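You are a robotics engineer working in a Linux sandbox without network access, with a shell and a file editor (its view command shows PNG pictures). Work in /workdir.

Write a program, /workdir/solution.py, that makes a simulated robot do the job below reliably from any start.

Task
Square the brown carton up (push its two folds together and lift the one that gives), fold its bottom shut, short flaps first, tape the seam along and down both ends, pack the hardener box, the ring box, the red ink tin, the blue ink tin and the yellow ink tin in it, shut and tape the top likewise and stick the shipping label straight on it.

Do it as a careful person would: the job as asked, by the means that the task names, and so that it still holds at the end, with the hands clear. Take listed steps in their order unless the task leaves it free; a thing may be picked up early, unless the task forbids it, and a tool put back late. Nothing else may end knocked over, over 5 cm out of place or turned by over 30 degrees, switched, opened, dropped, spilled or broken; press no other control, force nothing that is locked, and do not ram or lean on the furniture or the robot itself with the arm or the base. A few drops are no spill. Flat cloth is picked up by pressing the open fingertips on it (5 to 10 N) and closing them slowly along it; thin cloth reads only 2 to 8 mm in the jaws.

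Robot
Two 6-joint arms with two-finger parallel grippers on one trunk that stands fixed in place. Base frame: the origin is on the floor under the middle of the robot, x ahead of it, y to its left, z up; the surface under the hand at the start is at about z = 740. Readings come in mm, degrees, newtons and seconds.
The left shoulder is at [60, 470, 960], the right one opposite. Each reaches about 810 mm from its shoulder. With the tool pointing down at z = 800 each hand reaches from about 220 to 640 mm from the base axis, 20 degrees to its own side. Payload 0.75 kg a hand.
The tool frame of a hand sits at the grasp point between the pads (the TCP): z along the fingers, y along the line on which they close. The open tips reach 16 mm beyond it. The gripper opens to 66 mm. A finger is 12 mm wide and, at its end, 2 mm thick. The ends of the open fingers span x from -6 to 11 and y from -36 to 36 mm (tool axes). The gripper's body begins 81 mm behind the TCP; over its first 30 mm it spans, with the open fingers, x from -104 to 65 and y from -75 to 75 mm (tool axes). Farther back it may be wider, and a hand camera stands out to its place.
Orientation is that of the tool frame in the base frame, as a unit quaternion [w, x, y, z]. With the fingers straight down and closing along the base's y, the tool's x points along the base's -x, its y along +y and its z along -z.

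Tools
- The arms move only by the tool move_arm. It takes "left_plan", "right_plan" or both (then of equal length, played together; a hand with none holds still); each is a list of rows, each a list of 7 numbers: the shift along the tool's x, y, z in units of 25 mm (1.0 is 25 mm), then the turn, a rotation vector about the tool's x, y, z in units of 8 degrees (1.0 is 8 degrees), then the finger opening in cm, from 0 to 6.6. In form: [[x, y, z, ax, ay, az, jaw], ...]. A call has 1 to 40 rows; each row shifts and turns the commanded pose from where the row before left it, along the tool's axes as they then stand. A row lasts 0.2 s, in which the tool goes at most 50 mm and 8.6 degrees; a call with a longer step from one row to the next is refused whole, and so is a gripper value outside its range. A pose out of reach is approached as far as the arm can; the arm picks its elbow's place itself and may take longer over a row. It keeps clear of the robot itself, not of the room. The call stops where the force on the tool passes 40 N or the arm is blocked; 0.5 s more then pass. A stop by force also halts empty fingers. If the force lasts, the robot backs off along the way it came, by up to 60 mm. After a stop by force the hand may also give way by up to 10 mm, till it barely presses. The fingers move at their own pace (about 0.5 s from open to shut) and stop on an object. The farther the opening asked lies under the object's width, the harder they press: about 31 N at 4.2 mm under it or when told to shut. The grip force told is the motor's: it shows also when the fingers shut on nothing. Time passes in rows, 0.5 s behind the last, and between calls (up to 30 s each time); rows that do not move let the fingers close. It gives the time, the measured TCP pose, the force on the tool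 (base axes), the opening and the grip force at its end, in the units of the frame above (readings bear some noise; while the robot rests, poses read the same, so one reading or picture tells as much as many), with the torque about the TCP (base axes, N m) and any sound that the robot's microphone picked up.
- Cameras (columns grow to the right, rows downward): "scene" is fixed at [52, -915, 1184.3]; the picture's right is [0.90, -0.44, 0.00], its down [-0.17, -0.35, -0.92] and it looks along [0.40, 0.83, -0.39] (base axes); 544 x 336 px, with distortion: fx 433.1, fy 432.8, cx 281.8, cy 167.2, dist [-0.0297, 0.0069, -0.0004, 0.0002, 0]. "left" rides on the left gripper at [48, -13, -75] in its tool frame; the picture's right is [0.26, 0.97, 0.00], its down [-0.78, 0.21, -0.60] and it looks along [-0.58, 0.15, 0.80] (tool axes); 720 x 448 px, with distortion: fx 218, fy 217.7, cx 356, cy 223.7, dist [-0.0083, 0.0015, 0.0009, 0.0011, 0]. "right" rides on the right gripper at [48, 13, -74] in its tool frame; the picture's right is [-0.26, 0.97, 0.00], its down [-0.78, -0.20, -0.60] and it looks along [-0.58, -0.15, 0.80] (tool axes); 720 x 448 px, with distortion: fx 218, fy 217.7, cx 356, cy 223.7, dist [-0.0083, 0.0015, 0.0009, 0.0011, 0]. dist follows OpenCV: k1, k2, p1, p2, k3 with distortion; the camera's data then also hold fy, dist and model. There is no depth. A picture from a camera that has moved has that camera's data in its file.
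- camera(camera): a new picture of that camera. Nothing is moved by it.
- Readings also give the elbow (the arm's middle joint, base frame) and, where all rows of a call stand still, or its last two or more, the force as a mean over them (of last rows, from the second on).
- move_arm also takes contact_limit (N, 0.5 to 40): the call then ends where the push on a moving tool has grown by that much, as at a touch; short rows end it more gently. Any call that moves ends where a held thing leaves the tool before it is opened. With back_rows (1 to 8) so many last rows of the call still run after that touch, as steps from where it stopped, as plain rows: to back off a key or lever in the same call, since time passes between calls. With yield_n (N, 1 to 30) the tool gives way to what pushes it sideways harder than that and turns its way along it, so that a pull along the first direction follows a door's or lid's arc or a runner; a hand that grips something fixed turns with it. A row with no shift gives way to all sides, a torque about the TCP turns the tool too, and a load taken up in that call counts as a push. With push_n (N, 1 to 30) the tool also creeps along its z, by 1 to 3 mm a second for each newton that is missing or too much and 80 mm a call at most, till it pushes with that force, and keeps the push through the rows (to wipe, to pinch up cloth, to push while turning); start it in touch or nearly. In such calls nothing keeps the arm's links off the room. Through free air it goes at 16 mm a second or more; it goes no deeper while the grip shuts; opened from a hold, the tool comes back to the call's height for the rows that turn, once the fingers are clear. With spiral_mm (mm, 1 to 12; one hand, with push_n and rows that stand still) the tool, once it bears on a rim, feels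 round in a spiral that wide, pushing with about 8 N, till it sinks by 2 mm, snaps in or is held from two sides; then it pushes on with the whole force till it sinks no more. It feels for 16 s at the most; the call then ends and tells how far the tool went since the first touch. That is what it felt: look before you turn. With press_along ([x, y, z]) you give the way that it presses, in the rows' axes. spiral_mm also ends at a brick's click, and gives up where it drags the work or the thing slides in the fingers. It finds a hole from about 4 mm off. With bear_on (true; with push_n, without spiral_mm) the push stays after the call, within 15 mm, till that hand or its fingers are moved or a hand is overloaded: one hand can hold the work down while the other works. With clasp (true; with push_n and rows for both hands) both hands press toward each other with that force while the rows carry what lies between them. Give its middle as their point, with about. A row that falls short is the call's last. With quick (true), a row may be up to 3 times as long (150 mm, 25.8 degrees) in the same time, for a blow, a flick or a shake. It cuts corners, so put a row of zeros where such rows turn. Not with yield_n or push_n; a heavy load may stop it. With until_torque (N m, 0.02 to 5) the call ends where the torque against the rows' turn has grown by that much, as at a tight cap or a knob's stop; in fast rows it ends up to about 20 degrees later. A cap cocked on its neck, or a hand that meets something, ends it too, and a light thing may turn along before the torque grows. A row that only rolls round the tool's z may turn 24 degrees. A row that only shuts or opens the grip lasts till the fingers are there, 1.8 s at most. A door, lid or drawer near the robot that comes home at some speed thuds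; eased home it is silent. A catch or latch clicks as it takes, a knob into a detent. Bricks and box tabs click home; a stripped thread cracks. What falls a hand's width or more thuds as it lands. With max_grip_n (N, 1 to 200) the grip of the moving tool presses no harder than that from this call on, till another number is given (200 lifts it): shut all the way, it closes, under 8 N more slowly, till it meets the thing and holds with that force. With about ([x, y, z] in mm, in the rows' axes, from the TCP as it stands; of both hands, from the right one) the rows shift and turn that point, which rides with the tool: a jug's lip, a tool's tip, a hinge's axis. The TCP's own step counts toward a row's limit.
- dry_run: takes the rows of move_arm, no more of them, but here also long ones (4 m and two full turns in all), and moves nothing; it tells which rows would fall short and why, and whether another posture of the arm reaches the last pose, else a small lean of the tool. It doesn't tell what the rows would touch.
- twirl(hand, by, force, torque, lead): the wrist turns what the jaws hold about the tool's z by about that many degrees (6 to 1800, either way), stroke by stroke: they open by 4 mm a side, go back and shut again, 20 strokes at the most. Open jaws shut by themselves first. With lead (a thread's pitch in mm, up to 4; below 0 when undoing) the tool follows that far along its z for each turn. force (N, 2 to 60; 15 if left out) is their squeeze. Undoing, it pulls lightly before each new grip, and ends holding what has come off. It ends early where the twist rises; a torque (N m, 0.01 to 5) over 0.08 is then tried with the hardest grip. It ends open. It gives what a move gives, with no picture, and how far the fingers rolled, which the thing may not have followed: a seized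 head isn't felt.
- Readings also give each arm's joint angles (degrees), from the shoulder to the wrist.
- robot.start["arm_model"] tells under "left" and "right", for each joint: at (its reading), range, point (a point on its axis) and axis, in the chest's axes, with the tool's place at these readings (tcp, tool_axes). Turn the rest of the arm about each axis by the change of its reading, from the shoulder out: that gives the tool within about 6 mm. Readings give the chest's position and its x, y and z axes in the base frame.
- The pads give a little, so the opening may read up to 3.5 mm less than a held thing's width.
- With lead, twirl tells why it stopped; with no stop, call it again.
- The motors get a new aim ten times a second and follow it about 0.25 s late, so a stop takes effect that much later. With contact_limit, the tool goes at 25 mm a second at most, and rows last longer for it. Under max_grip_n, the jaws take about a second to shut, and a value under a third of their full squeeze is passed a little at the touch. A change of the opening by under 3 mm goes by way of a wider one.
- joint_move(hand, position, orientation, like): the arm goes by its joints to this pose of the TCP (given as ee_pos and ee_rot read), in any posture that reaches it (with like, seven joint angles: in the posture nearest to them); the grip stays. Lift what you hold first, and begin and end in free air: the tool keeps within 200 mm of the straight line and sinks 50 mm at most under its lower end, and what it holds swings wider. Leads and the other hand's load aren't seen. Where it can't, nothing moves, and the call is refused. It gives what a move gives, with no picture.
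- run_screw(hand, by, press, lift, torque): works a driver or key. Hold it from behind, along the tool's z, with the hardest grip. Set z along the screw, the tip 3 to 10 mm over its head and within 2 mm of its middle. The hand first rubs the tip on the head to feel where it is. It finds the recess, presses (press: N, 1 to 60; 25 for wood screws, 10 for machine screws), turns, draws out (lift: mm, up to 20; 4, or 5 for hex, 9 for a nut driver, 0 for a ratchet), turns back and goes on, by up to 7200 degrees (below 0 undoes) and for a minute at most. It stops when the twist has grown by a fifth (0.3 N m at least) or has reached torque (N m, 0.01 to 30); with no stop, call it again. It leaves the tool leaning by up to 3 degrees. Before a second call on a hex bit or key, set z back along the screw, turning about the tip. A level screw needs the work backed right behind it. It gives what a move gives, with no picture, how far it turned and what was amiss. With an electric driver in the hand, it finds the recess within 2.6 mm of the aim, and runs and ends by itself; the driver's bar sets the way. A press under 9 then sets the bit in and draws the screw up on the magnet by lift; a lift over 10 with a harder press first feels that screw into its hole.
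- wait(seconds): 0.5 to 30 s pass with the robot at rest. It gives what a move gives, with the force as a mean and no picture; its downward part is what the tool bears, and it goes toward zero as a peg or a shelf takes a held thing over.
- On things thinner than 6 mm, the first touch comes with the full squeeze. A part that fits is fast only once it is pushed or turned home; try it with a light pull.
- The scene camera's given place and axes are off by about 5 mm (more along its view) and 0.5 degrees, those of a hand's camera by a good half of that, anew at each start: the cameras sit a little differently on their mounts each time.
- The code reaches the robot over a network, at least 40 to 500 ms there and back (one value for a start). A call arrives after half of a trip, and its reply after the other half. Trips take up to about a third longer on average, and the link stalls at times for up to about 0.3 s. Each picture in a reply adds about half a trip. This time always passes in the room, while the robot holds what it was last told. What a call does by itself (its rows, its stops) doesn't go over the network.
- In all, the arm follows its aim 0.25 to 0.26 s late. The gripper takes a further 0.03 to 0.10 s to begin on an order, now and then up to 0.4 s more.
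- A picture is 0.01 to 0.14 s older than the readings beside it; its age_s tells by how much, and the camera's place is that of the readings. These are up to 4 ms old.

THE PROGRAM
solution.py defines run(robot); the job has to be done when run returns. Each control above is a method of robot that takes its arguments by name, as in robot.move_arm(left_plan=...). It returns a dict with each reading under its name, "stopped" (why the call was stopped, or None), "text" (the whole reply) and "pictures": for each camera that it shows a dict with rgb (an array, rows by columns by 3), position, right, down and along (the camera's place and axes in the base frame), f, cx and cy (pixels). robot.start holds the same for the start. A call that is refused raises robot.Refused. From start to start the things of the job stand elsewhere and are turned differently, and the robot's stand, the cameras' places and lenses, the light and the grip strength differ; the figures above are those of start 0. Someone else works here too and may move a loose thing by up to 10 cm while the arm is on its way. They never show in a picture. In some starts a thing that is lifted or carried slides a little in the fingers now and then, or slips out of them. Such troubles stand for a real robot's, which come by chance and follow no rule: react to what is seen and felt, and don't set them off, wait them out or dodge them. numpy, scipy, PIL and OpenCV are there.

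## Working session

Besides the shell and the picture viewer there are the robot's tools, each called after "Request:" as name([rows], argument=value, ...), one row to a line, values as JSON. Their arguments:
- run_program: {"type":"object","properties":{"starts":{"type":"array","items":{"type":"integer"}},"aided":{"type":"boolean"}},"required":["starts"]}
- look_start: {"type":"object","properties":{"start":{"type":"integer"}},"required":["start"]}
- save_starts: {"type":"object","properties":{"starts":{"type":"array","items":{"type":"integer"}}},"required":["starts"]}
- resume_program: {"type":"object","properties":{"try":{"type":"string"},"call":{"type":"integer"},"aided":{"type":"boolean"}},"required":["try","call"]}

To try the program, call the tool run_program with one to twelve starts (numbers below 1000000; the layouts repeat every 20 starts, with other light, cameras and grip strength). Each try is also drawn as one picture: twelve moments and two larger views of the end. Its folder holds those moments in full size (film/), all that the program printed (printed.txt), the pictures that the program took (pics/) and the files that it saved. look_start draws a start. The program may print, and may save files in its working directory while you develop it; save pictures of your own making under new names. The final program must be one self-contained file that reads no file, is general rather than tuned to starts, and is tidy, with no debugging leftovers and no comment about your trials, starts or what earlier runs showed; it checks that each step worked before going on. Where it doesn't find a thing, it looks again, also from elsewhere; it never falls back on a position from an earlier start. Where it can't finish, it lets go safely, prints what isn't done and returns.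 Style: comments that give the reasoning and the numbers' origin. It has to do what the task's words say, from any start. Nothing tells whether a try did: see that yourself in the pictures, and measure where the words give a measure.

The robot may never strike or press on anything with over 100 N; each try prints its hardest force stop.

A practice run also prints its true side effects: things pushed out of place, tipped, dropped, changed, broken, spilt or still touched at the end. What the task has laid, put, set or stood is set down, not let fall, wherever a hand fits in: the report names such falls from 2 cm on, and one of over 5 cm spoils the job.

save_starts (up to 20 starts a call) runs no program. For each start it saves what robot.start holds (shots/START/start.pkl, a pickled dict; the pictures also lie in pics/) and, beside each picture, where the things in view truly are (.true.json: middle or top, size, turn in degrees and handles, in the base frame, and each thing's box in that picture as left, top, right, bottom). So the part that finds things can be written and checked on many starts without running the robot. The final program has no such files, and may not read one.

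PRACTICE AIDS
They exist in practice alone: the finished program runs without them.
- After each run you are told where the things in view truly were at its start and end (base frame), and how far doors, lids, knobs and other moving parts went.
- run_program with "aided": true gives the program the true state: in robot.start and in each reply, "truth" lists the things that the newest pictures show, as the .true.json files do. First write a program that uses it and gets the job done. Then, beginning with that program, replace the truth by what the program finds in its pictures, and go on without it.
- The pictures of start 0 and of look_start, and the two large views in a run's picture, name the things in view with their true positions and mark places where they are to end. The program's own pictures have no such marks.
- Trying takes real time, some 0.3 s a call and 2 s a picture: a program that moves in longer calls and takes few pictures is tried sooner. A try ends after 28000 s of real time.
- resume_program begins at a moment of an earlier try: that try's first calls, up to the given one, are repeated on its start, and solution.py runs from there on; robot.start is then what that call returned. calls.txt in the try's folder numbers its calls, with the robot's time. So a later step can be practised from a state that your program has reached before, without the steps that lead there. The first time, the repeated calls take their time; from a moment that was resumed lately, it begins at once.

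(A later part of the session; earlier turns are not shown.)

```bash
cd /workdir; cat src/a_geom.py src/b_robot.py
```

```text
import copy
import re
from contextlib import suppress
from itertools import product

import cv2
import numpy as np
from scipy.optimize import least_squares
from scipy.spatial.transform import Rotation

# ----------------------------------------------------------------------------------------------
# Geometry. Lengths are in mm, angles in degrees, in the robot's base frame unless said otherwise.
# ----------------------------------------------------------------------------------------------

X, Y, Z = np.eye(3)
TABLE = 740.0


def vec(*numbers):
    return np.array(numbers, float)


def unit(v):
    v = np.asarray(v, float)
    return v / np.linalg.norm(v)


def rot(axis, degrees):
    return Rotation.from_rotvec(unit(axis) * np.radians(degrees)).as_matrix()


def rotvec(R):
    return np.degrees(Rotation.from_matrix(R).as_rotvec())


def from_rotvec(degrees):
    return Rotation.from_rotvec(np.radians(degrees)).as_matrix()


def cos(degrees):
    return np.cos(np.radians(degrees))


def sin(degrees):
    return np.sin(np.radians(degrees))


def atan2(y, x):
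    return np.degrees(np.arctan2(y, x))


def rot_x(a):
    c, s = cos(a), sin(a)
    return np.array([[1, 0, 0], [0, c, -s], [0, s, c]])


def rot_y(a):
    c, s = cos(a), sin(a)
    return np.array([[c, 0, s], [0, 1, 0], [-s, 0, c]])


def rot_z(a):
    c, s = cos(a), sin(a)
    return np.array([[c, -s, 0], [s, c, 0], [0, 0, 1]])


def wrap(degrees, period=360.0):
    return (degrees + period / 2) % period - period / 2


def heading(degrees):
    return vec(cos(degrees), sin(degrees), 0)


def axes(z, x):
    """The orientation whose z is `z` and whose x lies as near to `x` as it can."""
    z = unit(z)
    x = unit(np.asarray(x, float) - z * np.dot(x, z))
    return np.column_stack([x, np.cross(z, x), z])


class Pose:
    """A rigid frame: position p and rotation matrix R."""

    def __init__(self, p=(0, 0, 0), R=np.eye(3)):
        self.p = np.array(p, float)
        self.R = np.array(R, float)

    def __matmul__(self, other):
        if isinstance(other, Pose):
            return Pose(self.p + self.R @ other.p, self.R @ other.R)
        return np.asarray(other, float) @ self.R.T + self.p

    def inv(self):
        return Pose(-self.R.T @ self.p, self.R.T)

    def moved(self, shift):
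        return Pose(self.p + shift, self.R)

    def ahead(self, mm):
        """Shifted along its own z: for a tool, along the fingers."""
        return Pose(self.p + mm * self.R[:, 2], self.R)

    def turned(self, R, about=None):
        about = self.p if about is None else about
        return Pose(about + R @ (self.p - about), R @ self.R)

    def toward(self, other, part):
        return Pose(self.p + part * (other.p - self.p),
                    self.R @ from_rotvec(part * rotvec(self.R.T @ other.R)))

    @property
    def yaw(self):
        return atan2(self.R[1, 0], self.R[0, 0])


# Link lengths and joint ranges, as robot.start["arm_model"] gives them (its third joint is rigid).
UPPER_ARM = vec(59.55, 0, 300)
FOREARM = 300.0
HAND = 199.8
JOINT_MIN = vec(-175, -104, 2, -175, -105, -175)
JOINT_MAX = vec(175, 70, 178, 175, 126, 175)
SHOULDER = {"left": vec(60, 470, 960), "right": vec(60, -470, 960)}
MIRROR = {"left": -1.0, "right": 1.0}


def chain(side, q):
    """Tool pose, and a point on each joint's axis with that axis, at joint angles q."""
    s = MIRROR[side]
    R0 = rot_z(s * q[0])
    R1 = R0 @ rot_y(q[1])
    R2 = R1 @ rot_y(q[2])
    R3 = R2 @ rot_z(s * q[3])
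    R5 = R3 @ rot_y(q[4]) @ rot_z(s * q[5])
    elbow = SHOULDER[side] + R1 @ UPPER_ARM
    wrist = elbow + FOREARM * R2[:, 2]
    points = np.array([SHOULDER[side], SHOULDER[side], elbow, wrist, wrist, wrist])
    joint_axes = np.array([s * Z, R0[:, 1], R0[:, 1], s * R2[:, 2], R3[:, 1], s * R5[:, 2]])
    return Pose(wrist + HAND * R5[:, 2], R5), points, joint_axes


def forward(side, q):
    return chain(side, q)[0]


def jacobian(side, q):
    """Rows: the TCP's velocity (m) and spin per radian of each joint."""
    tool, points, joint_axes = chain(side, q)
    return np.vstack([np.cross(joint_axes, (tool.p - points) / 1000).T, joint_axes.T])


def inverse(side, pose, near=None):
    """Joint angles for a tool pose, elbow up. Of the two wrist postures it gives the one nearest
    to `near`, or the one with the wrist bent forward. Out of reach, the arm is stretched."""
    s = MIRROR[side]
    w = pose.p - HAND * pose.R[:, 2] - SHOULDER[side]
    bearing = atan2(w[1], w[0])
    upper, offset = np.linalg.norm(UPPER_ARM), atan2(UPPER_ARM[0], UPPER_ARM[2])
    bend = np.degrees(np.arccos(np.clip(
        (w @ w - upper ** 2 - FOREARM ** 2) / (2 * upper * FOREARM), -1, 1)))
    lean = atan2(np.hypot(w[0], w[1]), w[2]) - atan2(FOREARM * sin(bend), upper + FOREARM * cos(bend))
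    arm = [s * bearing, lean - offset, bend + offset]
    M = (rot_z(bearing) @ rot_y(lean + bend)).T @ pose.R
    roll, pitch = atan2(M[1, 2], M[0, 2]), atan2(np.hypot(M[0, 2], M[1, 2]), M[2, 2])
    spin = atan2(M[2, 1], -M[2, 0])
    postures = [vec(*arm, s * roll, pitch, s * spin),
                vec(*arm, wrap(s * roll + 180), -pitch, wrap(s * spin + 180))]
    if near is None:
        return postures[0]
    return min(postures, key=lambda q: np.abs(wrap(q - near)).sum())


def joint_margin(q):
    """Degrees to the nearest joint limit; the elbow's is where the arm is stretched (11.2)."""
    return min((q - JOINT_MIN).min(), (JOINT_MAX - q).min(), q[2] - 12.0)


# ----------------------------------------------------------------------------------------------
# The arms
# ----------------------------------------------------------------------------------------------

SIDES = ("left", "right")
OPEN = 66.0
TIP = 16.0                      # the fingertips lie this far beyond the TCP
HEEL, TOE = vec(-3.5, 0, TIP), vec(8, 0, TIP)       # their two corners

# A joint stops short of its command by its friction (degrees, from command minus reading in slow
# free moves); the two lifting joints also hang a little below it.
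FRICTION = vec(0.22, 0.6, 0.52, 0.15, 0.12, 0.35)
DROOP = vec(0, -0.2, -0.1, 0, 0, 0)
# Degrees that a joint gives per N m (command minus reading against the force, pushing on things).
COMPLIANCE = vec(0.75, 0.28, 0.25, 0.55, 0.33, 3.0)


class Trouble(Exception):
    """A step could not be done."""


class Slipped(Trouble):
    """A thing has left the hand."""

    def __init__(self, thing):
        super().__init__(f"the {thing.name} slipped out of the hand")


def gravity_torques(side, q):
    """N m about each joint from the weight of three links of about 0.8 kg."""
    tool, points, joint_axes = chain(side, q)
    shoulder, elbow, wrist = points[1:4]
    middles = [(1, shoulder + 0.72 * (elbow - shoulder)), (2, elbow + 0.62 * (wrist - elbow)),
               (5, wrist + 0.5 * (tool.p - wrist))]
    torques = np.zeros(6)
    for last, middle in middles:
        about = (np.cross((middle - points) / 1000, -8.0 * Z) * joint_axes).sum(1)
        torques[:last + 1] += about[:last + 1]
    return torques


def camera_pose(picture):
    return Pose(picture["position"], axes(picture["along"], picture["right"]))


class Arm:
    """One arm. `pose` and `goal` are where the tool truly is and is meant to be; `aim` is the
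    pose that the robot has been commanded, which leads the goal by the friction and by `bias`."""

    def __init__(self, side, reply):
        self.side = side
        self.offsets = np.zeros(6)          # true joint angle minus reading
        self.sag = np.zeros(6)              # the same, per N m of the arm's weight
        self.base = Pose()                  # how the whole arm is off its given place
        self.bias = np.zeros(6)
        self.lead = np.zeros(6)
        self.touch_point = TIP * Z          # where the tool touches the work (tool frame)
        self.load, self.load_point = 0.0, np.zeros(3)
        self.held = None                    # balls round what the hand holds (tool frame)
        self.jaw = OPEN
        self.read(reply)
        self.restart()
        self.eye = self.aim.inv() @ camera_pose(reply["pictures"][side])

    def read(self, reply):
        """The tool's pose reads steadier than the joint angles, so these only pick the posture."""
        s = self.side
        tool = Pose(reply[s + "_ee_pos"], Rotation.from_quat(np.roll(reply[s + "_ee_rot"], -1)).as_matrix())
        angles = np.delete(np.array(reply[s + "_joint angles"], float), 2)
        off = forward(s, angles)
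        twist = np.r_[np.degrees(tool.p - off.p) / 1000, rotvec(tool.R @ off.R.T)]
        self.q = angles + np.linalg.pinv(jacobian(s, angles), 0.01) @ twist
        self.force = np.array(reply.get(s + "_mean force", reply[s + "_wrist_force"]), float)
        self.width = reply[s + "_width"]

    def restart(self):
        """After a stop the robot takes the measured pose as its command."""
        self.goal_q = self.q.copy()
        self.push = np.zeros(3)
        self.aim = forward(self.side, self.q)

    def error(self, q):
        return self.offsets + self.sag * gravity_torques(self.side, q)

    def true(self, q):
        return self.base @ forward(self.side, q + self.error(q))

    @property
    def pose(self):
        return self.true(self.q)

    @property
    def goal(self):
        return self.true(self.goal_q)

    def joints_for(self, pose, near=None):
        q = inverse(self.side, self.base.inv() @ pose, near)
        return q - self.error(q)

    def give(self, q, force, at):
        """How far the joints give when the tool's point `at` pushes with a force."""
        lever = forward(self.side, q).R @ at / 1000
        return COMPLIANCE * (jacobian(self.side, q).T @ np.r_[force, np.cross(lever, force)])

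    def shortfall(self):
        """What the touch point lacks of its goal (mm), and the push that would make up for it."""
        lack = self.goal @ self.touch_point - self.pose @ self.touch_point
        here = forward(self.side, self.q) @ self.touch_point
        yields = np.column_stack([forward(self.side, self.q + self.give(self.q, force, self.touch_point))
                                  @ self.touch_point - here for force in (X, Y, Z)])
        # The added 1 mm/N keeps the push small along a stretched arm, which hardly yields.
        return lack, np.linalg.solve(yields + np.eye(3), lack)

    def row_to(self, q, push):
        """The row that takes the command on to joint angles q, pushing with a force."""
        self.lead = np.clip(self.lead + 4 * (q - self.goal_q), -FRICTION, FRICTION)
        self.goal_q, self.push = q, push
        ahead = (self.lead + DROOP + self.bias + self.give(q, push, self.touch_point)
                 + self.give(q, self.load * Z, self.load_point))
        step = self.aim.inv() @ forward(self.side, q + ahead)
        step = Pose().toward(step, 1 / max(1, np.linalg.norm(step.p) / 49, np.linalg.norm(rotvec(step.R)) / 8.5))
        self.aim = self.aim @ step
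        return [*map(float, step.p / 25), *map(float, rotvec(step.R) / 8), self.jaw / 10]


class Press(Pose):
    """A goal at which the tool also pushes with a force (N, base axes)."""

    def __init__(self, pose, force):
        super().__init__(pose.p, pose.R)
        self.force = np.array(force, float)


class Swing:
    """A goal that is reached by turning the joints evenly, not along a straight line."""

    def __init__(self, pose, near=None):
        self.pose, self.near = pose, near


class Rig:
    def __init__(self, robot):
        self.robot = robot
        self.arms = {side: Arm(side, robot.start) for side in SIDES}
        self.left, self.right = self.arms["left"], self.arms["right"]
        self.mounts = {camera: Pose() for camera in (*SIDES, "scene")}      # true pose in the told one
        self.white = {camera: np.full(3, 200.0) for camera in self.mounts}  # the table's colour
        self.heard = ""

    def leg(self, arm, q, goal, count):
        """Joint angles of `count` rows from q to a goal."""
        parts = np.arange(1, count + 1) / count
        if isinstance(goal, Swing):
            goal = arm.joints_for(goal.pose, goal.near)
        if not isinstance(goal, Pose):
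            return [q + part * (goal - q) for part in parts]
        start, track = arm.true(q), []
        for part in parts:
            q = arm.joints_for(start.toward(goal, part), q)
            track.append(q)
        return track

    def move(self, left=None, right=None, step=36.0, turn=6.5, **options):
        """Take one or both hands through their goals together, by at most `step` mm and `turn`
        degrees a row (the rest up to the robot's 50 mm and 8.6 degrees is for the friction lead).
        Gives the reason if the robot stopped on the way."""
        ways = {self.arms[s]: w if isinstance(w, list) else [w]
                for s, w in zip(SIDES, (left, right)) if w is not None}
        tracks = {arm: [(arm.goal_q, arm.push)] for arm in ways}
        for k in range(max(map(len, ways.values()))):
            goals = {arm: way[min(k, len(way) - 1)] for arm, way in ways.items()}
            pushes = {arm: getattr(goal, "force", np.zeros(3)) for arm, goal in goals.items()}
            count = int(1 + max(np.linalg.norm(pushes[arm] - tracks[arm][-1][1]) for arm in ways) // 5)
            while True:
                legs = {arm: self.leg(arm, tracks[arm][-1][0], goals[arm], count) for arm in ways}
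                excess = 0.0
                for arm, leg in legs.items():
                    poses = [forward(arm.side, q) for q in [tracks[arm][-1][0]] + leg]
                    for a, b in zip(poses, poses[1:]):
                        excess = max(excess, np.linalg.norm(b.p - a.p) / step,
                                     np.linalg.norm(rotvec(a.R.T @ b.R)) / turn)
                if excess <= 1.02:
                    break
                count = max(count + 1, int(count * excess))
            for arm, leg in legs.items():
                tracks[arm] += zip(leg, np.linspace(tracks[arm][-1][1], pushes[arm], count + 1)[1:])
        for arm, track in tracks.items():
            worst = min((q for q, _ in track[1:]), key=joint_margin)
            if joint_margin(worst) < 0.5:
                raise Trouble(f"the {arm.side} arm does not reach {forward(arm.side, worst).p.round()} ({worst.round()})")
        first = 1
        while first < len(track):
            stopped = self.send({arm: track[first:first + 40] for arm, track in tracks.items()}, options)
            if not stopped:
                first += 40
            elif "left the tool" in stopped and all(arm.held is None for arm in tracks):
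                # The robot also stops when a flap gives way between the jaws.
                first += int(re.search(r"row (\d+)", stopped)[1])
            else:
                return stopped
        return None

    def work(self, limit=8.0, within=5.0, step=10.0, **ways):
        """Like move, against work that resists: the arms yield by up to 7 mm a newton, so after
        each goal they push harder, by `limit` N at most, toward what they lack of it."""
        extra = {side: np.zeros(3) for side in ways}
        for goals in zip(*ways.values()):
            for _ in range(3):
                self.move(step=step, **{side: Press(goal, getattr(goal, "force", 0) + extra[side])
                                        for side, goal in zip(ways, goals)})
                worst = 0.0
                for side in ways:
                    lack, push = self.arms[side].shortfall()
                    worst = max(worst, np.linalg.norm(lack))
                    extra[side] += 0.9 * push
                    extra[side] /= max(1, np.linalg.norm(extra[side]) / limit)
                note("work", (worst, *extra.values()))
                if worst < within:
                    break
        return worst

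    def send(self, tracks, options):
        before = {arm: (arm.aim, arm.goal_q, arm.push) for arm in tracks}
        plans = {arm.side + "_plan": [arm.row_to(*row) for row in track] for arm, track in tracks.items()}
        try:
            reply = self.robot.move_arm(**plans, **options)
        except self.robot.Refused as refusal:
            for arm in tracks:
                arm.aim, arm.goal_q, arm.push = before[arm]
            raise Trouble(f"a move was refused ({refusal})")
        for arm in self.arms.values():
            arm.read(reply)
        self.heard += str(reply.get("heard", ""))
        stopped = reply["stopped"] or ("out of reach" if "out of reach" in reply["text"] else None)
        if stopped:
            for arm in self.arms.values():
                arm.restart()
        return stopped

    def by_joints(self, arm, q):
        aim = forward(arm.side, q)
        try:
            arm.read(self.robot.joint_move(hand=arm.side, position=aim.p.tolist(), like=np.insert(q, 2, 0).tolist(),
                                           orientation=np.roll(Rotation.from_matrix(aim.R).as_quat(), 1).tolist()))
        except self.robot.Refused as refusal:
            raise Trouble(f"a move was refused ({refusal})")
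        arm.aim, arm.goal_q = aim, q

    def stay(self, arm, rows=1, **options):
        return self.send({arm: [(arm.goal_q, arm.push)] * rows}, options)

    def settle(self, *arms, within=2.0, tries=2):
        """In free air: make up for what the joints still lack of their goal."""
        for _ in range(tries):
            off = [arm for arm in arms if np.linalg.norm(arm.pose.p - arm.goal.p) > within
                   or np.abs(arm.q - arm.goal_q).max() > 0.4 * within]
            if not off:
                return
            tracks = {}
            for arm in off:
                lack = arm.goal_q - arm.q
                arm.bias += 0.6 * np.clip(lack, -4, 4)
                tracks[arm] = [(arm.q + lack / 2, arm.push), (arm.goal_q, arm.push)]
                arm.goal_q = arm.q
            self.send(tracks, {})

    def grip(self, arm, opening, **options):
        arm.jaw = opening
        self.stay(arm, **options)
        return arm.width

    def look(self, camera):
        return View(self, camera, self.robot.camera(camera=camera)["pictures"][camera])
```

```bash
cd /workdir; cat src/c_view.py src/d_room.py src/e_carton.py
```

```text
# ----------------------------------------------------------------------------------------------
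# Pictures
# ----------------------------------------------------------------------------------------------

# A finger as its hand's camera sees it: z, half width and thickness of some sections. The rail
# that carries the fingers covers the picture from this part of its height on.
FINGER = [(17, 8, 3), (-10, 16, 13), (-28, 22, 22), (-40, 26, 29), (-52, 28, 32), (-76, 20, 34)]
RAIL_ROW = 0.9
SPHERE = np.array([unit((x, y, z)) for x in (-1, 0, 1) for y in (-1, 0, 1) for z in (-1, 0, 1) if x or y or z])

# Paints once the table is white: hue, its tolerance, least and greatest saturation, least and
# greatest brightness (the table's is 1). The limits lie midway between a thing and its ground.
PAINTS = {"card": (32, 9, 0.18, 0.55, 0.25, 9), "taped card": (32, 10, 0.18, 9, 0.14, 9),
          "tape": (30, 12, 0.55, 9, 0.05, 9), "orange": (20, 8, 0.42, 9, 0.2, 9),
          "red": (356, 13, 0.22, 9, 0.2, 9), "yellow": (50, 10, 0.25, 9, 0.4, 9),
          "blue": (224, 16, 0.18, 9, 0.18, 9), "bright blue": (224, 16, 0.27, 9, 0.62, 9),
          "green": (145, 30, 0.25, 9, 0.12, 9),
          "dark": (0, 999, -9, 0.45, -9, 0.62), "light": (0, 999, -9, 0.15, 0.6, 9)}


def ramp(x, middle, width):
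    return np.clip((x - middle) / width + 0.5, 0, 1)


class View:
    """One picture with its lens and the pose of its camera (x right, y down, z along)."""

    def __init__(self, rig, camera, picture):
        self.rgb = np.ascontiguousarray(picture["rgb"])
        self.height, self.width = self.rgb.shape[:2]
        self.focal = vec(picture["f"], picture.get("fy", picture["f"]))
        self.centre = vec(picture["cx"], picture["cy"])
        self.dist = np.array(picture.get("dist", np.zeros(5)), float)
        self.told = camera_pose(picture)
        self.rig, self.camera = rig, camera
        self.arm = rig.arms.get(camera)
        if self.arm:
            self.q = self.arm.q
            self.crept = forward(camera, self.q).inv() @ self.told @ self.arm.eye.inv()     # since its reading
        self.place()
        self.free = self.uncovered()
        self.paints = {}

    def paint(self, name):
        """How surely each pixel shows a paint, from 0 to 1."""
        if name not in self.paints:
            hue, tolerance, pale, deep, dark, bright = PAINTS[name]
            rgb = cv2.GaussianBlur(np.float32(self.rgb / self.rig.white[self.camera]), (0, 0), 0.6)
            h, s, v = cv2.split(cv2.cvtColor(rgb, cv2.COLOR_RGB2HSV))
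            self.paints[name] = np.minimum.reduce([
                ramp(np.abs(wrap(h - hue)), tolerance, -5), ramp(s, pale, 0.16), ramp(s, deep, -0.1),
                ramp(v, dark, 0.15), ramp(v, bright, -0.15)])
        return self.paints[name]

    def place(self):
        """Put the camera where the calibration, as it now stands, has it."""
        if self.arm:
            self.tool = self.arm.true(self.q) @ self.crept
            self.pose = self.tool @ self.arm.eye @ self.rig.mounts[self.camera]
        else:
            self.pose = self.told @ self.rig.mounts[self.camera]

    def uncovered(self):
        """1 where no part of the robot is in the way."""
        free = np.ones((self.height, self.width), np.float32)
        for arm in self.rig.arms.values():
            if arm is self.arm:
                free[int(RAIL_ROW * self.height):] = 0
                for side in (-1, 1):
                    self.fill(free, self.tool @ [(x, side * (arm.width / 2 + y), z) for z, half, thick in FINGER
                                                 for x in (-half, half) for y in (-1, thick)], 0)
                continue
            for ball in arm_balls(arm.side, arm.q + arm.offsets, arm.width):
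                if (ball[:3] - self.pose.p) @ self.pose.R[:, 2] > 2 * ball[3]:
                    self.fill(free, ball[:3] + (ball[3] + 8) * SPHERE, 0)
        return free

    def fill(self, image, points, value, scale=1.0):
        """Paint the outline of a convex body into an image of `scale` times the picture's size."""
        pixels = self.project(points)
        pixels = (pixels[pixels[:, 0] > -9e3] + 0.5) * scale - 0.5
        if len(pixels) > 2:
            cv2.fillConvexPoly(image, cv2.convexHull(np.int32(np.round(pixels * 16))), value, shift=4)

    def project(self, points, pose=None):
        """Pixels of base-frame points. Points behind the camera land far outside the picture."""
        c = (pose or self.pose).inv() @ np.asarray(points, float)
        xy = np.clip(c[..., :2] / np.maximum(c[..., 2:], 1e-3), -20, 20)
        x, y = xy[..., 0], xy[..., 1]
        k1, k2, p1, p2, k3 = self.dist
        r2 = np.minimum(x * x + y * y, 5.0)
        gain = 1 + r2 * (k1 + r2 * (k2 + r2 * k3))
        bent = np.stack([x * gain + 2 * p1 * x * y + p2 * (r2 + 2 * x * x),
                         y * gain + p1 * (r2 + 2 * y * y) + 2 * p2 * x * y], -1)
        return np.where(c[..., 2:] > 1, bent * self.focal + self.centre, -1e4)

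    def rays(self, pixels, pose=None):
        K = np.array([[self.focal[0], 0, self.centre[0]], [0, self.focal[1], self.centre[1]], [0, 0, 1]])
        xy = cv2.undistortPoints(np.asarray(pixels, float).reshape(-1, 1, 2), K, self.dist)[:, 0]
        return np.column_stack([xy, np.ones(len(xy))]) @ (pose or self.pose).R.T

    def on_plane(self, pixels, point, normal=Z, pose=None):
        """Where the rays through pixels meet a plane."""
        rays, eye = self.rays(pixels, pose), (pose or self.pose).p
        return eye + rays * ((point - eye) @ normal / (rays @ normal))[:, None]

    def at_height(self, pixels, z, pose=None):
        return self.on_plane(pixels, z * Z, Z, pose)

    def inside(self, pixels, margin=2):
        return ((pixels[..., 0] >= margin) & (pixels[..., 0] < self.width - 1 - margin)
                & (pixels[..., 1] >= margin) & (pixels[..., 1] < self.height - 1 - margin))


def sample(image, pixels):
    """The image's values at pixels (any shape x 2), interpolated."""
    flat = np.asarray(pixels, np.float32).reshape(-1, 2)
    parts = [cv2.remap(image, flat[i:i + 30000, None], None, cv2.INTER_LINEAR,
                       borderMode=cv2.BORDER_REPLICATE) for i in range(0, len(flat), 30000)]
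    return np.concatenate(parts).reshape(pixels.shape[:-1] + image.shape[2:])


# ----------------------------------------------------------------------------------------------
# Clearance: the arms are sets of balls, everything else a set of blocks.
# ----------------------------------------------------------------------------------------------

def block(frame, x, y, z):
    """A block from its extents along a frame's axes, as (pose of its middle, half sizes)."""
    low, high = np.sort(np.array([x, y, z], float), axis=1).T
    return frame @ Pose((low + high) / 2), (high - low) / 2


TABLE_BLOCK = block(Pose(), (0, 1500), (-1500, 1500), (TABLE - 300, TABLE))
STAND_BLOCK = block(Pose(), (-300, 170), (-700, 700), (500, 833))


def hand_balls(side, opening):
    """x, y, z and radius in the tool frame, measured in pictures of one hand by the other.
    The first FINGER_BALLS of them are the fingers."""
    balls = []
    for z, half_width, r in ((12, 7, 2.5), (3, 10, 4), (-10, 14, 6.5), (-28, 20, 10), (-52, 27, 14)):
        balls += [(a * (half_width - r), b * (opening / 2 + r), z, r) for a in (-1, 1) for b in (-1, 1)]
    balls += [(x, y, -86, 14) for x in (-7, 7) for y in np.linspace(-65, 65, 9)]
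    balls += [(x, y, z, 16) for x, z in ((-99, -111), (-104, -119), (-76, -122), (-78, -129)) for y in (-11, 11)]
    balls += [(-52, 0, -125, 16), (-12, 0, -115, 33), (30, 0, -90, 12), (52, 13 * MIRROR[side], -82, 14),
              (0, 0, -160, 38), (0, 0, -HAND, 40)]
    return np.array(balls, float)


FINGER_BALLS = 20


def arm_balls(side, q, opening, held=None):
    """The balls of the hand, of what it holds and of the two links, in the base frame."""
    tool, points, _ = chain(side, q)
    balls = hand_balls(side, opening)
    if held is not None:
        balls = np.vstack([balls, held])
    links = np.vstack([np.linspace(points[3], points[2], 7)[1:], np.linspace(points[2], points[1], 6)[1:4]])
    return np.vstack([np.column_stack([tool @ balls[:, :3], balls[:, 3]]),
                      np.column_stack([links, np.full(len(links), 40.0)])])


def gap_to_blocks(balls, blocks):
    if not blocks:
        return np.inf
    middles = np.array([pose.p for pose, _ in blocks])
    turns = np.array([pose.R for pose, _ in blocks])
    halves = np.array([half for _, half in blocks])
    beyond = np.abs((balls[None, :, :3] - middles[:, None]) @ turns) - halves[:, None]
    distance = np.linalg.norm(np.maximum(beyond, 0), axis=2) + np.minimum(beyond.max(2), 0)
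    return (distance - balls[:, 3]).min()


LATTICE = np.array(list(product((-1, 0, 1), repeat=3)), float)


def gap_of_blocks(blocks, others):
    """Between two sets of blocks, judged at the corners and at the middles of edges and faces."""
    def specks(these):
        return np.pad(np.vstack([pose @ (LATTICE * half) for pose, half in these]), ((0, 0), (0, 1)))

    return min(gap_to_blocks(specks(blocks), others), gap_to_blocks(specks(others), blocks))


def gap_between(balls, others):
    distance = np.linalg.norm(balls[:, None, :3] - others[None, :, :3], axis=2)
    return (distance - balls[:, None, 3] - others[None, :, 3]).min()


def ease(arm, poses, blocks, opening=OPEN, held=None, touched=(), others=None, near=None):
    """How freely an arm passes through tool poses: the least of its gaps (mm) and joint margins
    (degrees), with the joint angles at the first pose. The fingers may meet the `touched` blocks.
    Of the two wrist postures it takes the better, or the one nearest to `near`."""
    first = inverse(arm.side, poses[0], near)
    flipped = np.r_[first[:3], wrap(first[3] + 180), -first[4], wrap(first[5] + 180)]
    best = None
    for start in ([first, flipped] if near is None else [first]):
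        track = [start]
        for pose in poses[1:]:
            q = inverse(arm.side, pose, track[-1])
            track.append(track[-1] + wrap(q - track[-1]))
        # With the wrist straight, its two rolls line up and must spin to follow a small turn.
        margin = min(min(joint_margin(q - arm.offsets) - 4, abs(q[4])) for q in track)
        if best is None or margin > best[0] + 10 or margin > best[0] < 10:
            best = margin, track
    room, track = best
    for q in track:
        if room < -30:
            break
        balls = arm_balls(arm.side, q, opening, held)
        room = min(room, gap_to_blocks(balls, [STAND_BLOCK, *blocks]),
                   gap_to_blocks(balls[FINGER_BALLS:], [TABLE_BLOCK, *touched]))
        if others is not None:
            room = min(room, gap_between(balls, others) - 10)
    return room, track[0]


# About how far the hand's farthest part goes (mm) for each degree of each joint.
SWEEP = vec(10, 10, 8, 3.5, 3.8, 2)


def in_range(q):
    return np.clip(q, JOINT_MIN + 14, JOINT_MAX - 6)


def route(start, end, gap, wanted=25.0):
    """Joint angles (one row for each arm) to pass on the way from start to end so that gap(q)
    stays over `wanted`; near the two ends it may be as small as it is there. Two trees of free
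    moves grow till they meet, and the way through them is then pulled tight, joint by joint."""
    ends = [(q, gap(q) - 2) for q in (start, end)]
    if gap(end) < 0:
        raise Trouble("an arm has no room where it should go")

    def apart(a, b):
        return np.linalg.norm((a - b) * SWEEP, axis=-1).max(-1)

    def clear(q):
        return gap(q) >= min(wanted, *(there + 0.1 * apart(q, at) for at, there in ends))

    def reach(a, b):
        last = a
        for q in np.linspace(a, b, int(apart(a, b) / 15) + 2)[1:]:
            if not clear(q):
                return last, False
            last = q
        return b, True

    def tightened(way):
        for part, k, joint in product((0.5, 1, 0.5, 0.3), range(1, len(way) - 1), np.ndindex(start.shape)):
            before, trial, after = way[k - 1], way[k].copy(), way[k + 1]
            slack = (before + after - 2 * trial)[joint] / 2
            trial[joint] += part * slack
            if abs(part * slack) > 3 and clear(trial) and reach(trial, before)[1] and reach(trial, after)[1]:
                way[k] = trial
        return way

    if reach(start, end)[1]:
        return [end]
    chance = np.random.default_rng(0)
    trees = [[start]], [[end]]
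    for k in range(1500):
        spread = min(10 + k / 3, 90)
        aim = chance.uniform(in_range(np.minimum(start, end) - spread), in_range(np.maximum(start, end) + spread))
        for tree in (trees[k % 2], trees[1 - k % 2]):
            branch = tree[np.argmin(apart(np.array([branch[-1] for branch in tree]), aim))]
            aim, met = reach(branch[-1], aim)
            tree.append(branch + [aim])
        if met:
            rest, way = trees[0][-1][1:] + trees[1][-1][-2::-1], [start]
            while rest:
                skip = next((i for i in range(len(rest) - 1, 0, -1) if reach(way[-1], rest[i])[1]), 0)
                way.append(rest[skip])
                rest = rest[skip + 1:]
            return tightened(way)[1:]
    raise Trouble("an arm finds no free way")


def balls_of(arm, q=None):
    q = arm.q if q is None else q
    return arm_balls(arm.side, q + arm.offsets, max(arm.jaw, arm.width), arm.held)


def travel(rig, blocks, **ends):
    """Take one or both arms through free air to poses or to joint angles."""
    arms = [rig.arms[side] for side in ends]
    end = np.array([arm.joints_for(e) if isinstance(e, Pose) else e for arm, e in zip(arms, ends.values())])
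    resting = [balls_of(arm) for arm in rig.arms.values() if arm not in arms]
    blocks = [TABLE_BLOCK, STAND_BLOCK, *blocks]

    def gap(joints):
        moving = [balls_of(arm, q) for arm, q in zip(arms, joints)]
        return min(gap_to_blocks(np.vstack(moving), blocks), gap_between(*moving, *resting) - 10)

    def follow(way):
        pace = dict(step=22, turn=4.5) if any(arm.load for arm in arms) else {}
        stopped = rig.move(**pace, **{side: [joints[k] for joints in way] for k, side in enumerate(ends)})
        if stopped:
            raise Trouble(f"an arm was stopped on its way ({stopped})")

    now, way = np.array([arm.goal_q for arm in arms]), []
    for then in route(now, end, gap):
        # Rows cannot take a wrist through straight, so that bit is gone by the joints.
        bend = then[:, 4] - now[:, 4] + 1e-9
        straight, done = -now[:, 4] / bend, np.zeros((len(arms), 1))
        for k in np.argsort(straight):
            if 0 < straight[k] < 1:
                done = np.maximum(done, straight[k] - 7 / abs(bend[k]))
                follow([*way, now + done * (then - now)])
                done[k], way = min(straight[k] + 7 / abs(bend[k]), 1), []
                rig.by_joints(arms[k], (now + done * (then - now))[k])
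        now, way = then, [*way, then]
    follow(way)


def attitude(lean, azimuth, spin):
    """The tool pointing down, its x turned to the heading `spin`, then leaned so that its body
    goes toward the heading `azimuth`."""
    return rot(heading(azimuth + 90), lean) @ axes(-Z, heading(spin))


def homeward(arm, point):
    """The heading from a point to an arm's shoulder."""
    return atan2(*(SHOULDER[arm.side] - point)[1::-1])


def touching(point, R, contact=TIP * Z):
    """The tool pose of orientation R that brings the tool's point `contact` to a place."""
    return Pose(point - R @ contact, R)


def roomiest(options):
    """Of options that each begin with their room."""
    return max(options, key=lambda option: option[0], default=(-np.inf,))


def best(options, what, least=0.0):
    """What follows the room in the roomiest option."""
    choice = roomiest(options)
    note(what, choice)
    if choice[0] < least:
        raise Trouble(f"there is no room to {what}")
    return choice[1:]


# ----------------------------------------------------------------------------------------------
# The carton, squared up
# ----------------------------------------------------------------------------------------------

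BOARD = 3.5
HALF_LENGTH, HALF_WIDTH = 113.5, 83.5       # to the walls' outer faces
SHORT_HINGE, LONG_HINGE = 46.5, 50.5        # from the middle to the flaps' creases
HALF_HEIGHT = LONG_HINGE + BOARD / 2        # to the outer face of a shut end
FLAP = 80.0
ENDS, FLANKS = (0, 1), (2, 3)               # its walls, facing +x, -x, +y and -y
END_OF = {"left": 1, "right": 0}            # the walls on each hand's side
FLANK_OF = {"left": 2, "right": 3}


class Carton:
    """Its frame sits in its middle, x along its length and z toward the end that is worked on.
    The angles of that end's flaps are `upper` (0 open, 90 shut); `shear` turns the end walls."""

    name = "carton"

    def __init__(self, pose, upper=(0, 0, 0, 0), lower=(0, 0, 0, 0), shear=0.0):
        self.pose, self.upper, self.lower, self.shear = pose, np.array(upper, float), lower, shear

    def but(self, **changes):
        return Carton(**{**vars(self), **changes})

    def wall(self, k):
        """A frame in the middle of a wall, x pointing outward."""
        if k in ENDS:
            inner_face = Pose((HALF_LENGTH - BOARD) * heading(180 * k), rot_z(180 * k + self.shear))
        else:
            inner_face = Pose((HALF_WIDTH - BOARD) * heading(180 * k + 90 + self.shear), rot_z(180 * k + 90))
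        return self.pose @ inner_face @ Pose(BOARD / 2 * X)

    def flap(self, k, angle, upper=True):
        """A frame in the middle of a flap's crease: x out of its outer face, z toward its edge."""
        hinge = SHORT_HINGE if k in ENDS else LONG_HINGE
        return self.wall(k) @ Pose(R=rot_x(0 if upper else 180)) @ Pose(hinge * Z, rot_y(-angle))

    def wall_block(self, k):
        half, high = (HALF_WIDTH - 2, SHORT_HINGE) if k in ENDS else (HALF_LENGTH - 2, LONG_HINGE)
        return block(self.wall(k), (-BOARD / 2, BOARD / 2), (-half, half), (-high, high))

    def flap_block(self, k, upper=True):
        half = 76.5 if k in ENDS else 106.5
        frame = self.flap(k, (self.upper if upper else self.lower)[k], upper)
        return block(frame, (-BOARD / 2, BOARD / 2), (-half, half), (0, FLAP))

    @property
    def blocks(self):
        return [part for k in range(4) for part in (self.wall_block(k), self.flap_block(k), self.flap_block(k, False))]

    @property
    def rim(self):
        return [part for k in range(4) for part in (self.wall_block(k), self.flap_block(k))]

    @property
    def place(self):
        return vec(*self.pose.p[:2], self.pose.yaw)

    def at(self, x, y, yaw, tilt=np.eye(3), above=0.0):
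        """The same carton at another place, with its lowest point on or above the table."""
        turned = self.but(pose=Pose((x, y, 0), rot_z(yaw) @ tilt))
        lowest = min(pose.p[2] - np.abs(pose.R[2]) @ half for pose, half in turned.blocks)
        return turned.but(pose=turned.pose.moved((TABLE + above - lowest) * Z))


def on_table(x, y, yaw, height=0.0):
    return Pose((x, y, TABLE + height), rot_z(yaw))


def lying(x, y, yaw, angle):
    """The carton on its front wall, whose middle is at x, y, with the end walls raised by an angle."""
    r = HALF_WIDTH - BOARD
    return Carton(on_table(x, y, yaw) @ Pose((r * cos(angle), 0, BOARD + r * sin(angle)), rot_x(90)), shear=angle - 90)
```

```bash
cd /workdir; cat src/f_fit.py src/g_things.py
```

```text
# ----------------------------------------------------------------------------------------------
# Finding things: a model's outline is laid on the edges of its paint in several pictures.
# ----------------------------------------------------------------------------------------------

CUBE = np.array([(x, y, z) for x in (-1, 1) for y in (-1, 1) for z in (-1, 1)], float)


def corners(a_block):
    return a_block[0] @ (CUBE * a_block[1])


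def drum(x, y, radius, heights):
    return np.array([(x + radius * cos(a), y + radius * sin(a), z) for z in heights for a in range(0, 360, 15)])


def hidden(eye, points, blocks):
    """Whether a block stands between the eye and each point."""
    behind = np.zeros(points.shape[:-1], bool)
    for pose, half in blocks:
        start = pose.inv() @ eye
        way = pose.inv() @ points - start + 1e-9
        a, b = (-half - start) / way, (half - start) / way
        enters, leaves = np.minimum(a, b).max(-1), np.maximum(a, b).min(-1)
        behind |= (enters < leaves) & (leaves > 0) & (enters < 0.99)
    return behind


class Outline:
    """Points on the outline of some convex solids in a view, and the paint's edge near each,
    sought `reach` mm to both sides. `open` tells the points in sight, `found` those with an edge."""

    def __init__(self, view, solids, paint, reach, blocks=()):
        self.view = view
        vertices = np.vstack(solids)
        pixels = view.project(vertices)
        cover = np.zeros(view.free.shape, np.float32)
        rows, first = [np.zeros((0, 5))], 0
        for solid in solids:
            own = pixels[first:first + len(solid)]
            view.fill(cover, solid, 1)
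            if own.min() > -9e3:
                hull = cv2.convexHull(np.float32(own), returnPoints=False)[:, 0]
                for i, j in zip(hull, np.roll(hull, -1)):
                    side = own[j] - own[i]
                    count = int(np.clip(np.linalg.norm(side) / 6, 1, 40))
                    outward = unit(vec(side[1], -side[0]) + 1e-9)
                    rows.append([(first + i, first + j, (k + 0.5) / count, *outward) for k in range(count)])
            first += len(solid)
        rows = np.vstack(rows + [np.zeros(5)])
        self.ends, self.share, self.normal = rows[:, :2].astype(int), rows[:, 2:3], rows[:, 3:]
        points = self.points(vertices)
        at = view.project(points)
        self.open = (view.inside(at, 5) & (sample(cover, at + 2.5 * self.normal) < 0.3)
                     & (sample(cover, at - 1.5 * self.normal) > 0.5) & (sample(view.free, at) > 0.99)
                     & ~hidden(view.pose.p, points, blocks))
        self.mm = np.linalg.norm(points - view.pose.p, axis=1) / view.focal[0]      # per pixel
        offset, self.found = self.seek(at, view.paint(paint), np.clip(reach / self.mm, 3, 50))
        self.found &= self.open
        # The room's walls are as brown as the carton: beyond the table, an edge may not show.
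        x, y, _ = view.at_height(at, TABLE).T
        beyond = (x < 300) | (x > 780) | (y > 400) | (points[:, 2] > view.pose.p[2])
        self.open &= self.found | ~beyond | (sample(view.paint(paint), at + 4 * self.normal) < 0.4)
        self.edge = at + offset[:, None] * self.normal
        if reach < 8:
            self.edge += self.sharpen()[:, None] * self.normal

    def points(self, vertices):
        return (1 - self.share) * vertices[self.ends[:, 0]] + self.share * vertices[self.ends[:, 1]]

    def seek(self, at, paint, reach):
        """Along each normal, where the paint drops most from one stretch to the next."""
        span = 24 if reach.mean() < 8 else 12
        steps = np.arange(-30 - span, 30 + span) + 0.5
        line = at[:, None] + (steps * reach[:, None] / 30)[..., None] * self.normal[:, None]
        usable = self.view.inside(line) & (sample(self.view.free, line) > 0.99)

        def stretches(values):
            sums = np.cumsum(np.pad(values, ((0, 0), (1, 0))), axis=1)
            return (sums[:, span:] - sums[:, :-span]) / span

        means, sight = stretches(sample(paint, line)), stretches(usable)
        drop = (means[:, :-span] - means[:, span:]) * (sight[:, :-span] + sight[:, span:] > 1.99)
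        best = np.argmax(drop - 0.2 * np.abs(np.linspace(-1, 1, 61)), axis=1)
        return (best - 30) * reach / 30, (drop[np.arange(len(at)), best] > 0.5) & (best % 60 > 0)

    def sharpen(self):
        """The last fraction of a pixel: where the colour is halfway from inside to outside."""
        steps = np.arange(-2.75, 3, 0.5)
        colours = sample(np.float32(self.view.rgb), self.edge[:, None] + steps[:, None] * self.normal[:, None])
        inner, outer = colours[:, :2].mean(1), colours[:, -2:].mean(1)
        change = inner - outer
        part = ((colours - outer[:, None]) * change[:, None]).sum(2) / ((change ** 2).sum(1)[:, None] + 1)
        return np.clip(part, 0, 1).sum(1) * 0.5 - 3

    def misses(self, vertices):
        """Pixels from the model's outline to the edges found."""
        at = self.view.project(self.points(vertices)[self.found])
        return ((at - self.edge[self.found]) * self.normal[self.found]).sum(1)


def fit(parts, start, spread, blocks=(), reaches=(25, 15, 9, 5, 4)):
    """The numbers at which a model suits the views best, and the share of its outline in sight
    that then lies on an edge. parts(numbers) lists views, paint and solids for each of its parts;
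    `spread` is how far each number may be expected to lie from `start`."""
    start, spread = np.array(start, float), np.array(spread, float)
    change = np.zeros(len(start))
    for reach in reaches:
        outlines = [[Outline(view, solids, paint, reach, blocks) for view in views]
                    for views, paint, solids in parts(start + change * spread)]
        scale = max(0.7, reach / 6)

        def misses(trial):
            shapes = [np.vstack(solids) for _, _, solids in parts(start + trial * spread)]
            return np.concatenate([o.misses(shape) for shape, group in zip(shapes, outlines) for o in group])

        def cost(trial):
            # Stray edges count less and less. Neighbouring points err alike, hence the 0.4.
            m = misses(trial)
            return np.r_[0.4 * np.sign(m) * np.sqrt(np.log1p((m / scale) ** 2)), trial]

        change = least_squares(cost, change, method="lm", max_nfev=6 * (len(start) + 1),
                               xtol=1e-3, ftol=1e-3).x
    in_sight = sum(o.open.sum() for group in outlines for o in group)
    return start + change * spread, (np.abs(misses(change)) < 2).sum() / max(in_sight, 12)


def cover_best(views, paint, solids, start, spread):
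    """A rough fit from far off: the numbers at which solids(numbers) cover most of the paint and
    least else. Each round scatters its trials like the best of the round before."""
    scale, chance = 0.25, np.random.default_rng(0)
    gains = [cv2.resize((2 * view.paint(paint) - 1) * view.free, None, fx=scale, fy=scale,
                        interpolation=cv2.INTER_AREA) for view in views]

    def gain(numbers):
        total, model = 0.0, solids(numbers)
        for view, worth in zip(views, gains):
            cover = np.zeros_like(worth)
            for solid in model:
                view.fill(cover, solid, 1, scale)
            total += (cover * worth).sum()
        return total

    for _ in range(8):
        good = sorted(chance.normal(start, spread, (120, len(start))), key=gain)[-15:]
        start, spread = np.mean(good, 0), 1.2 * np.std(good, 0)
    return start


class Plan:
    """A paint as seen from above on a level plane: from -1 (absent in all views) to 1."""

    CELL = 3.0

    def __init__(self, views, paint, z, x=(130, 760), y=(-820, 520), blocks=()):
        xs, ys = np.meshgrid(np.arange(*x, self.CELL), np.arange(*y, self.CELL), indexing="ij")
        self.points = np.stack([xs, ys, np.full(xs.shape, z)], -1)
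        votes, weights = np.zeros(xs.shape), np.full(xs.shape, 0.1)
        for view in views:
            pixels, ray = view.project(self.points), view.pose.p - self.points
            # Steep views count more: in them an error of height or of tilt shifts things least.
            weight = (view.inside(pixels) * sample(view.free, pixels) * ray[..., 2] ** 2 / (ray ** 2).sum(-1)
                      * ~hidden(view.pose.p, self.points, [STAND_BLOCK, *blocks]))
            votes += weight * (2 * sample(view.paint(paint), pixels) - 1)
            weights += weight
        self.image = np.float32(votes / weights)

    def match(self, faces, yaws, rim=20):
        """x, y and yaw at which convex faces with a bare rim round them suit best, and how well."""
        half = int((max(np.linalg.norm(face[:, :2], axis=1).max() for face in faces) + rim) / self.CELL) + 1
        padded, best = np.pad(self.image, half), (None, -9)
        for yaw in yaws:
            inner = np.zeros((2 * half + 1,) * 2, np.float32)
            for face in faces:
                cells = (face @ rot_z(yaw).T)[:, 1::-1] / self.CELL + half
                cv2.fillConvexPoly(inner, cv2.convexHull(np.int32(np.round(cells))), 1)
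            size = 2 * int(rim / self.CELL) + 1
            outer = cv2.dilate(inner, cv2.getStructuringElement(cv2.MORPH_ELLIPSE, (size, size))) - inner
            score = cv2.matchTemplate(padded, (inner / inner.sum() - outer / outer.sum()) / 2, cv2.TM_CCORR)
            if score.max() > best[1]:
                best = vec(*self.points[np.unravel_index(score.argmax(), score.shape)][:2], yaw), score.max()
        return best


# ----------------------------------------------------------------------------------------------
# The things on the table
# ----------------------------------------------------------------------------------------------

def slab(x, y, z):
    return corners(block(Pose(), x, y, z))


def flat_solids():
    """The flat carton. Its frame sits on the table under the middle of the front wall, x from the
    left fold (-110) to the right one (270). The two end walls slope by 2 degrees. Its dark cut
    edges make it look 0.8 mm larger all round than it is."""
    solids, rim = [], 0.8 * CUBE * (1, 1, 0)
    for left, length, z, rise, hinge in ((-110, 220, 0, 0, LONG_HINGE), (50, 220, 8.8, 0, LONG_HINGE),
                                         (-110, 160, 3.5, 5.3, SHORT_HINGE), (110, 160, 0, 5.3, SHORT_HINGE)):
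        frame = Pose((left, 0, z), rot_y(-atan2(rise, length)))
        solids += [frame @ (slab((0, length), (-hinge, hinge), (0, BOARD)) + rim),
                   frame @ (slab((BOARD, length - BOARD), (-hinge - FLAP, hinge + FLAP), (0, BOARD)) + rim)]
    return solids


FLAT = flat_solids()


class Thing:
    """A rigid thing. `looks` lists its paints, each with the solids that wear it; `body` lists
    the extents of the blocks that it fills, in the frame `lean`; `cue` is a stricter paint to
    search the table for. Its frame sits under it, on what it stands on."""

    def __init__(self, name, looks, body, yaws=(0,), cue=None, lean=Pose()):
        self.name, self.looks, self.body, self.yaws, self.cue, self.lean = name, looks, body, yaws, cue, lean
        self.pose = None

    @property
    def blocks(self):
        return [block(self.pose @ self.lean, *extents) for extents in self.body]

    @property
    def place(self):
        return vec(*self.pose.p[:2], self.pose.yaw)

    @property
    def size(self):
        return np.ptp(np.array(self.body, float), axis=(0, 2))

    def fitted(self, views, pose, blocks=(), spread=(15, 15, 0, 0, 0, 10), **options):
        """Its pose near a given one, and how well that agrees with the views. `spread` is how far
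        it may lie off along and about the base's axes."""
        spread = np.array(spread, float) * [1, 1, 1, 1, 1, len(self.yaws) > 1]
        free = spread > 0

        def placed(numbers):
            change = np.zeros(6)
            change[free] = numbers
            return pose.moved(change[:3]).turned(from_rotvec(change[3:]))

        numbers, agreement = fit(
            lambda numbers: [(views, paint, [placed(numbers) @ s for s in solids]) for paint, solids in self.looks],
            np.zeros(free.sum()), spread[free], [STAND_BLOCK, *blocks], **options)
        return placed(numbers), agreement

    def sought(self, views, blocks=(), **area):
        """Its pose anywhere in an area of the table, and how well that agrees with the views."""
        paint, solids = self.looks[0]
        height = np.mean([solid[:, 2].max() if np.ptp(solid[:, 2]) < 50 else solid[:, 2].mean() for solid in solids])
        place, _ = Plan(views, self.cue or paint, TABLE + height, blocks=blocks, **area).match(solids, self.yaws, rim=12)
        return self.fitted(views, on_table(*place), blocks, reaches=(15, 9, 5, 4))


def flat_carton():
    return Thing("carton", [("card", FLAT)], [((-110, 270), (-130.5, 130.5), (0, 12.3))], range(-180, 0, 3))


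def small_box(name, paint, length, width, height):
    extents = (-length / 2, length / 2), (-width / 2, width / 2), (0, height)
    return Thing(name, [(paint, [slab(*extents)])], [extents], range(-90, 90, 6))


def ink_tin(paint):
    """51 mm across and 40 high; its lid is coloured out to a radius of 22.5."""
    body = [((-x, x), (-y, y), (0, 40)) for x, y in ((25.5, 10), (19.5, 19.5), (10, 25.5))]
    return Thing(f"{paint} ink tin", [(paint, [drum(0, 0, 22.5, [40])])], body, cue={"blue": "bright blue"}.get(paint))


def tape_gun():
    """Lying on its side, with the roller over the origin and the handle toward -x."""
    red = [drum(-105.5, 59, 35.5, [55]), slab((-292, -162), (23, 45), (14, 44))]
    body = [((-160, -51), (5, 113), (0, 58)), ((-292, -160), (23, 65), (0, 46)), ((-60, 12), (-12, 40), (0, 56))]
    return Thing("tape gun", [("red", red)], body, range(-180, 180, 5))


def label_feeder():
    """The origin lies under the label's middle; the label's free end points along -y."""
    deck = [slab((-59, -38), (-27, 79), (75, 75)), slab((38, 59), (-27, 79), (75, 75)), slab((-59, 59), (57, 79), (75, 75))]
    return Thing("label feeder", [("dark", deck), ("light", [slab((-38, 38), (-57, 57), (75, 75))])],
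                 [((-60, 60), (-33, 85), (0, 75)), ((-38, 38), (-57, -33), (73, 77))], range(-180, 180, 5))


def leaflet():
    """A card that leans back by 28 degrees from the origin, known by its two lowest pictures."""
    face = Pose(R=rot_y(-62))
    pictures = [face @ slab((13, 80), (-148, -56), (0, 0)),
                face @ [(87, 115, 0), (67, 54, 0), (41, 54, 0), (14, 85, 0), (36, 146, 0), (62, 146, 0)]]
    return Thing("leaflet", [("taped card", pictures)], [((0, 305), (-210, 210), (-150, 5))], range(-30, 31, 4), lean=face)
```

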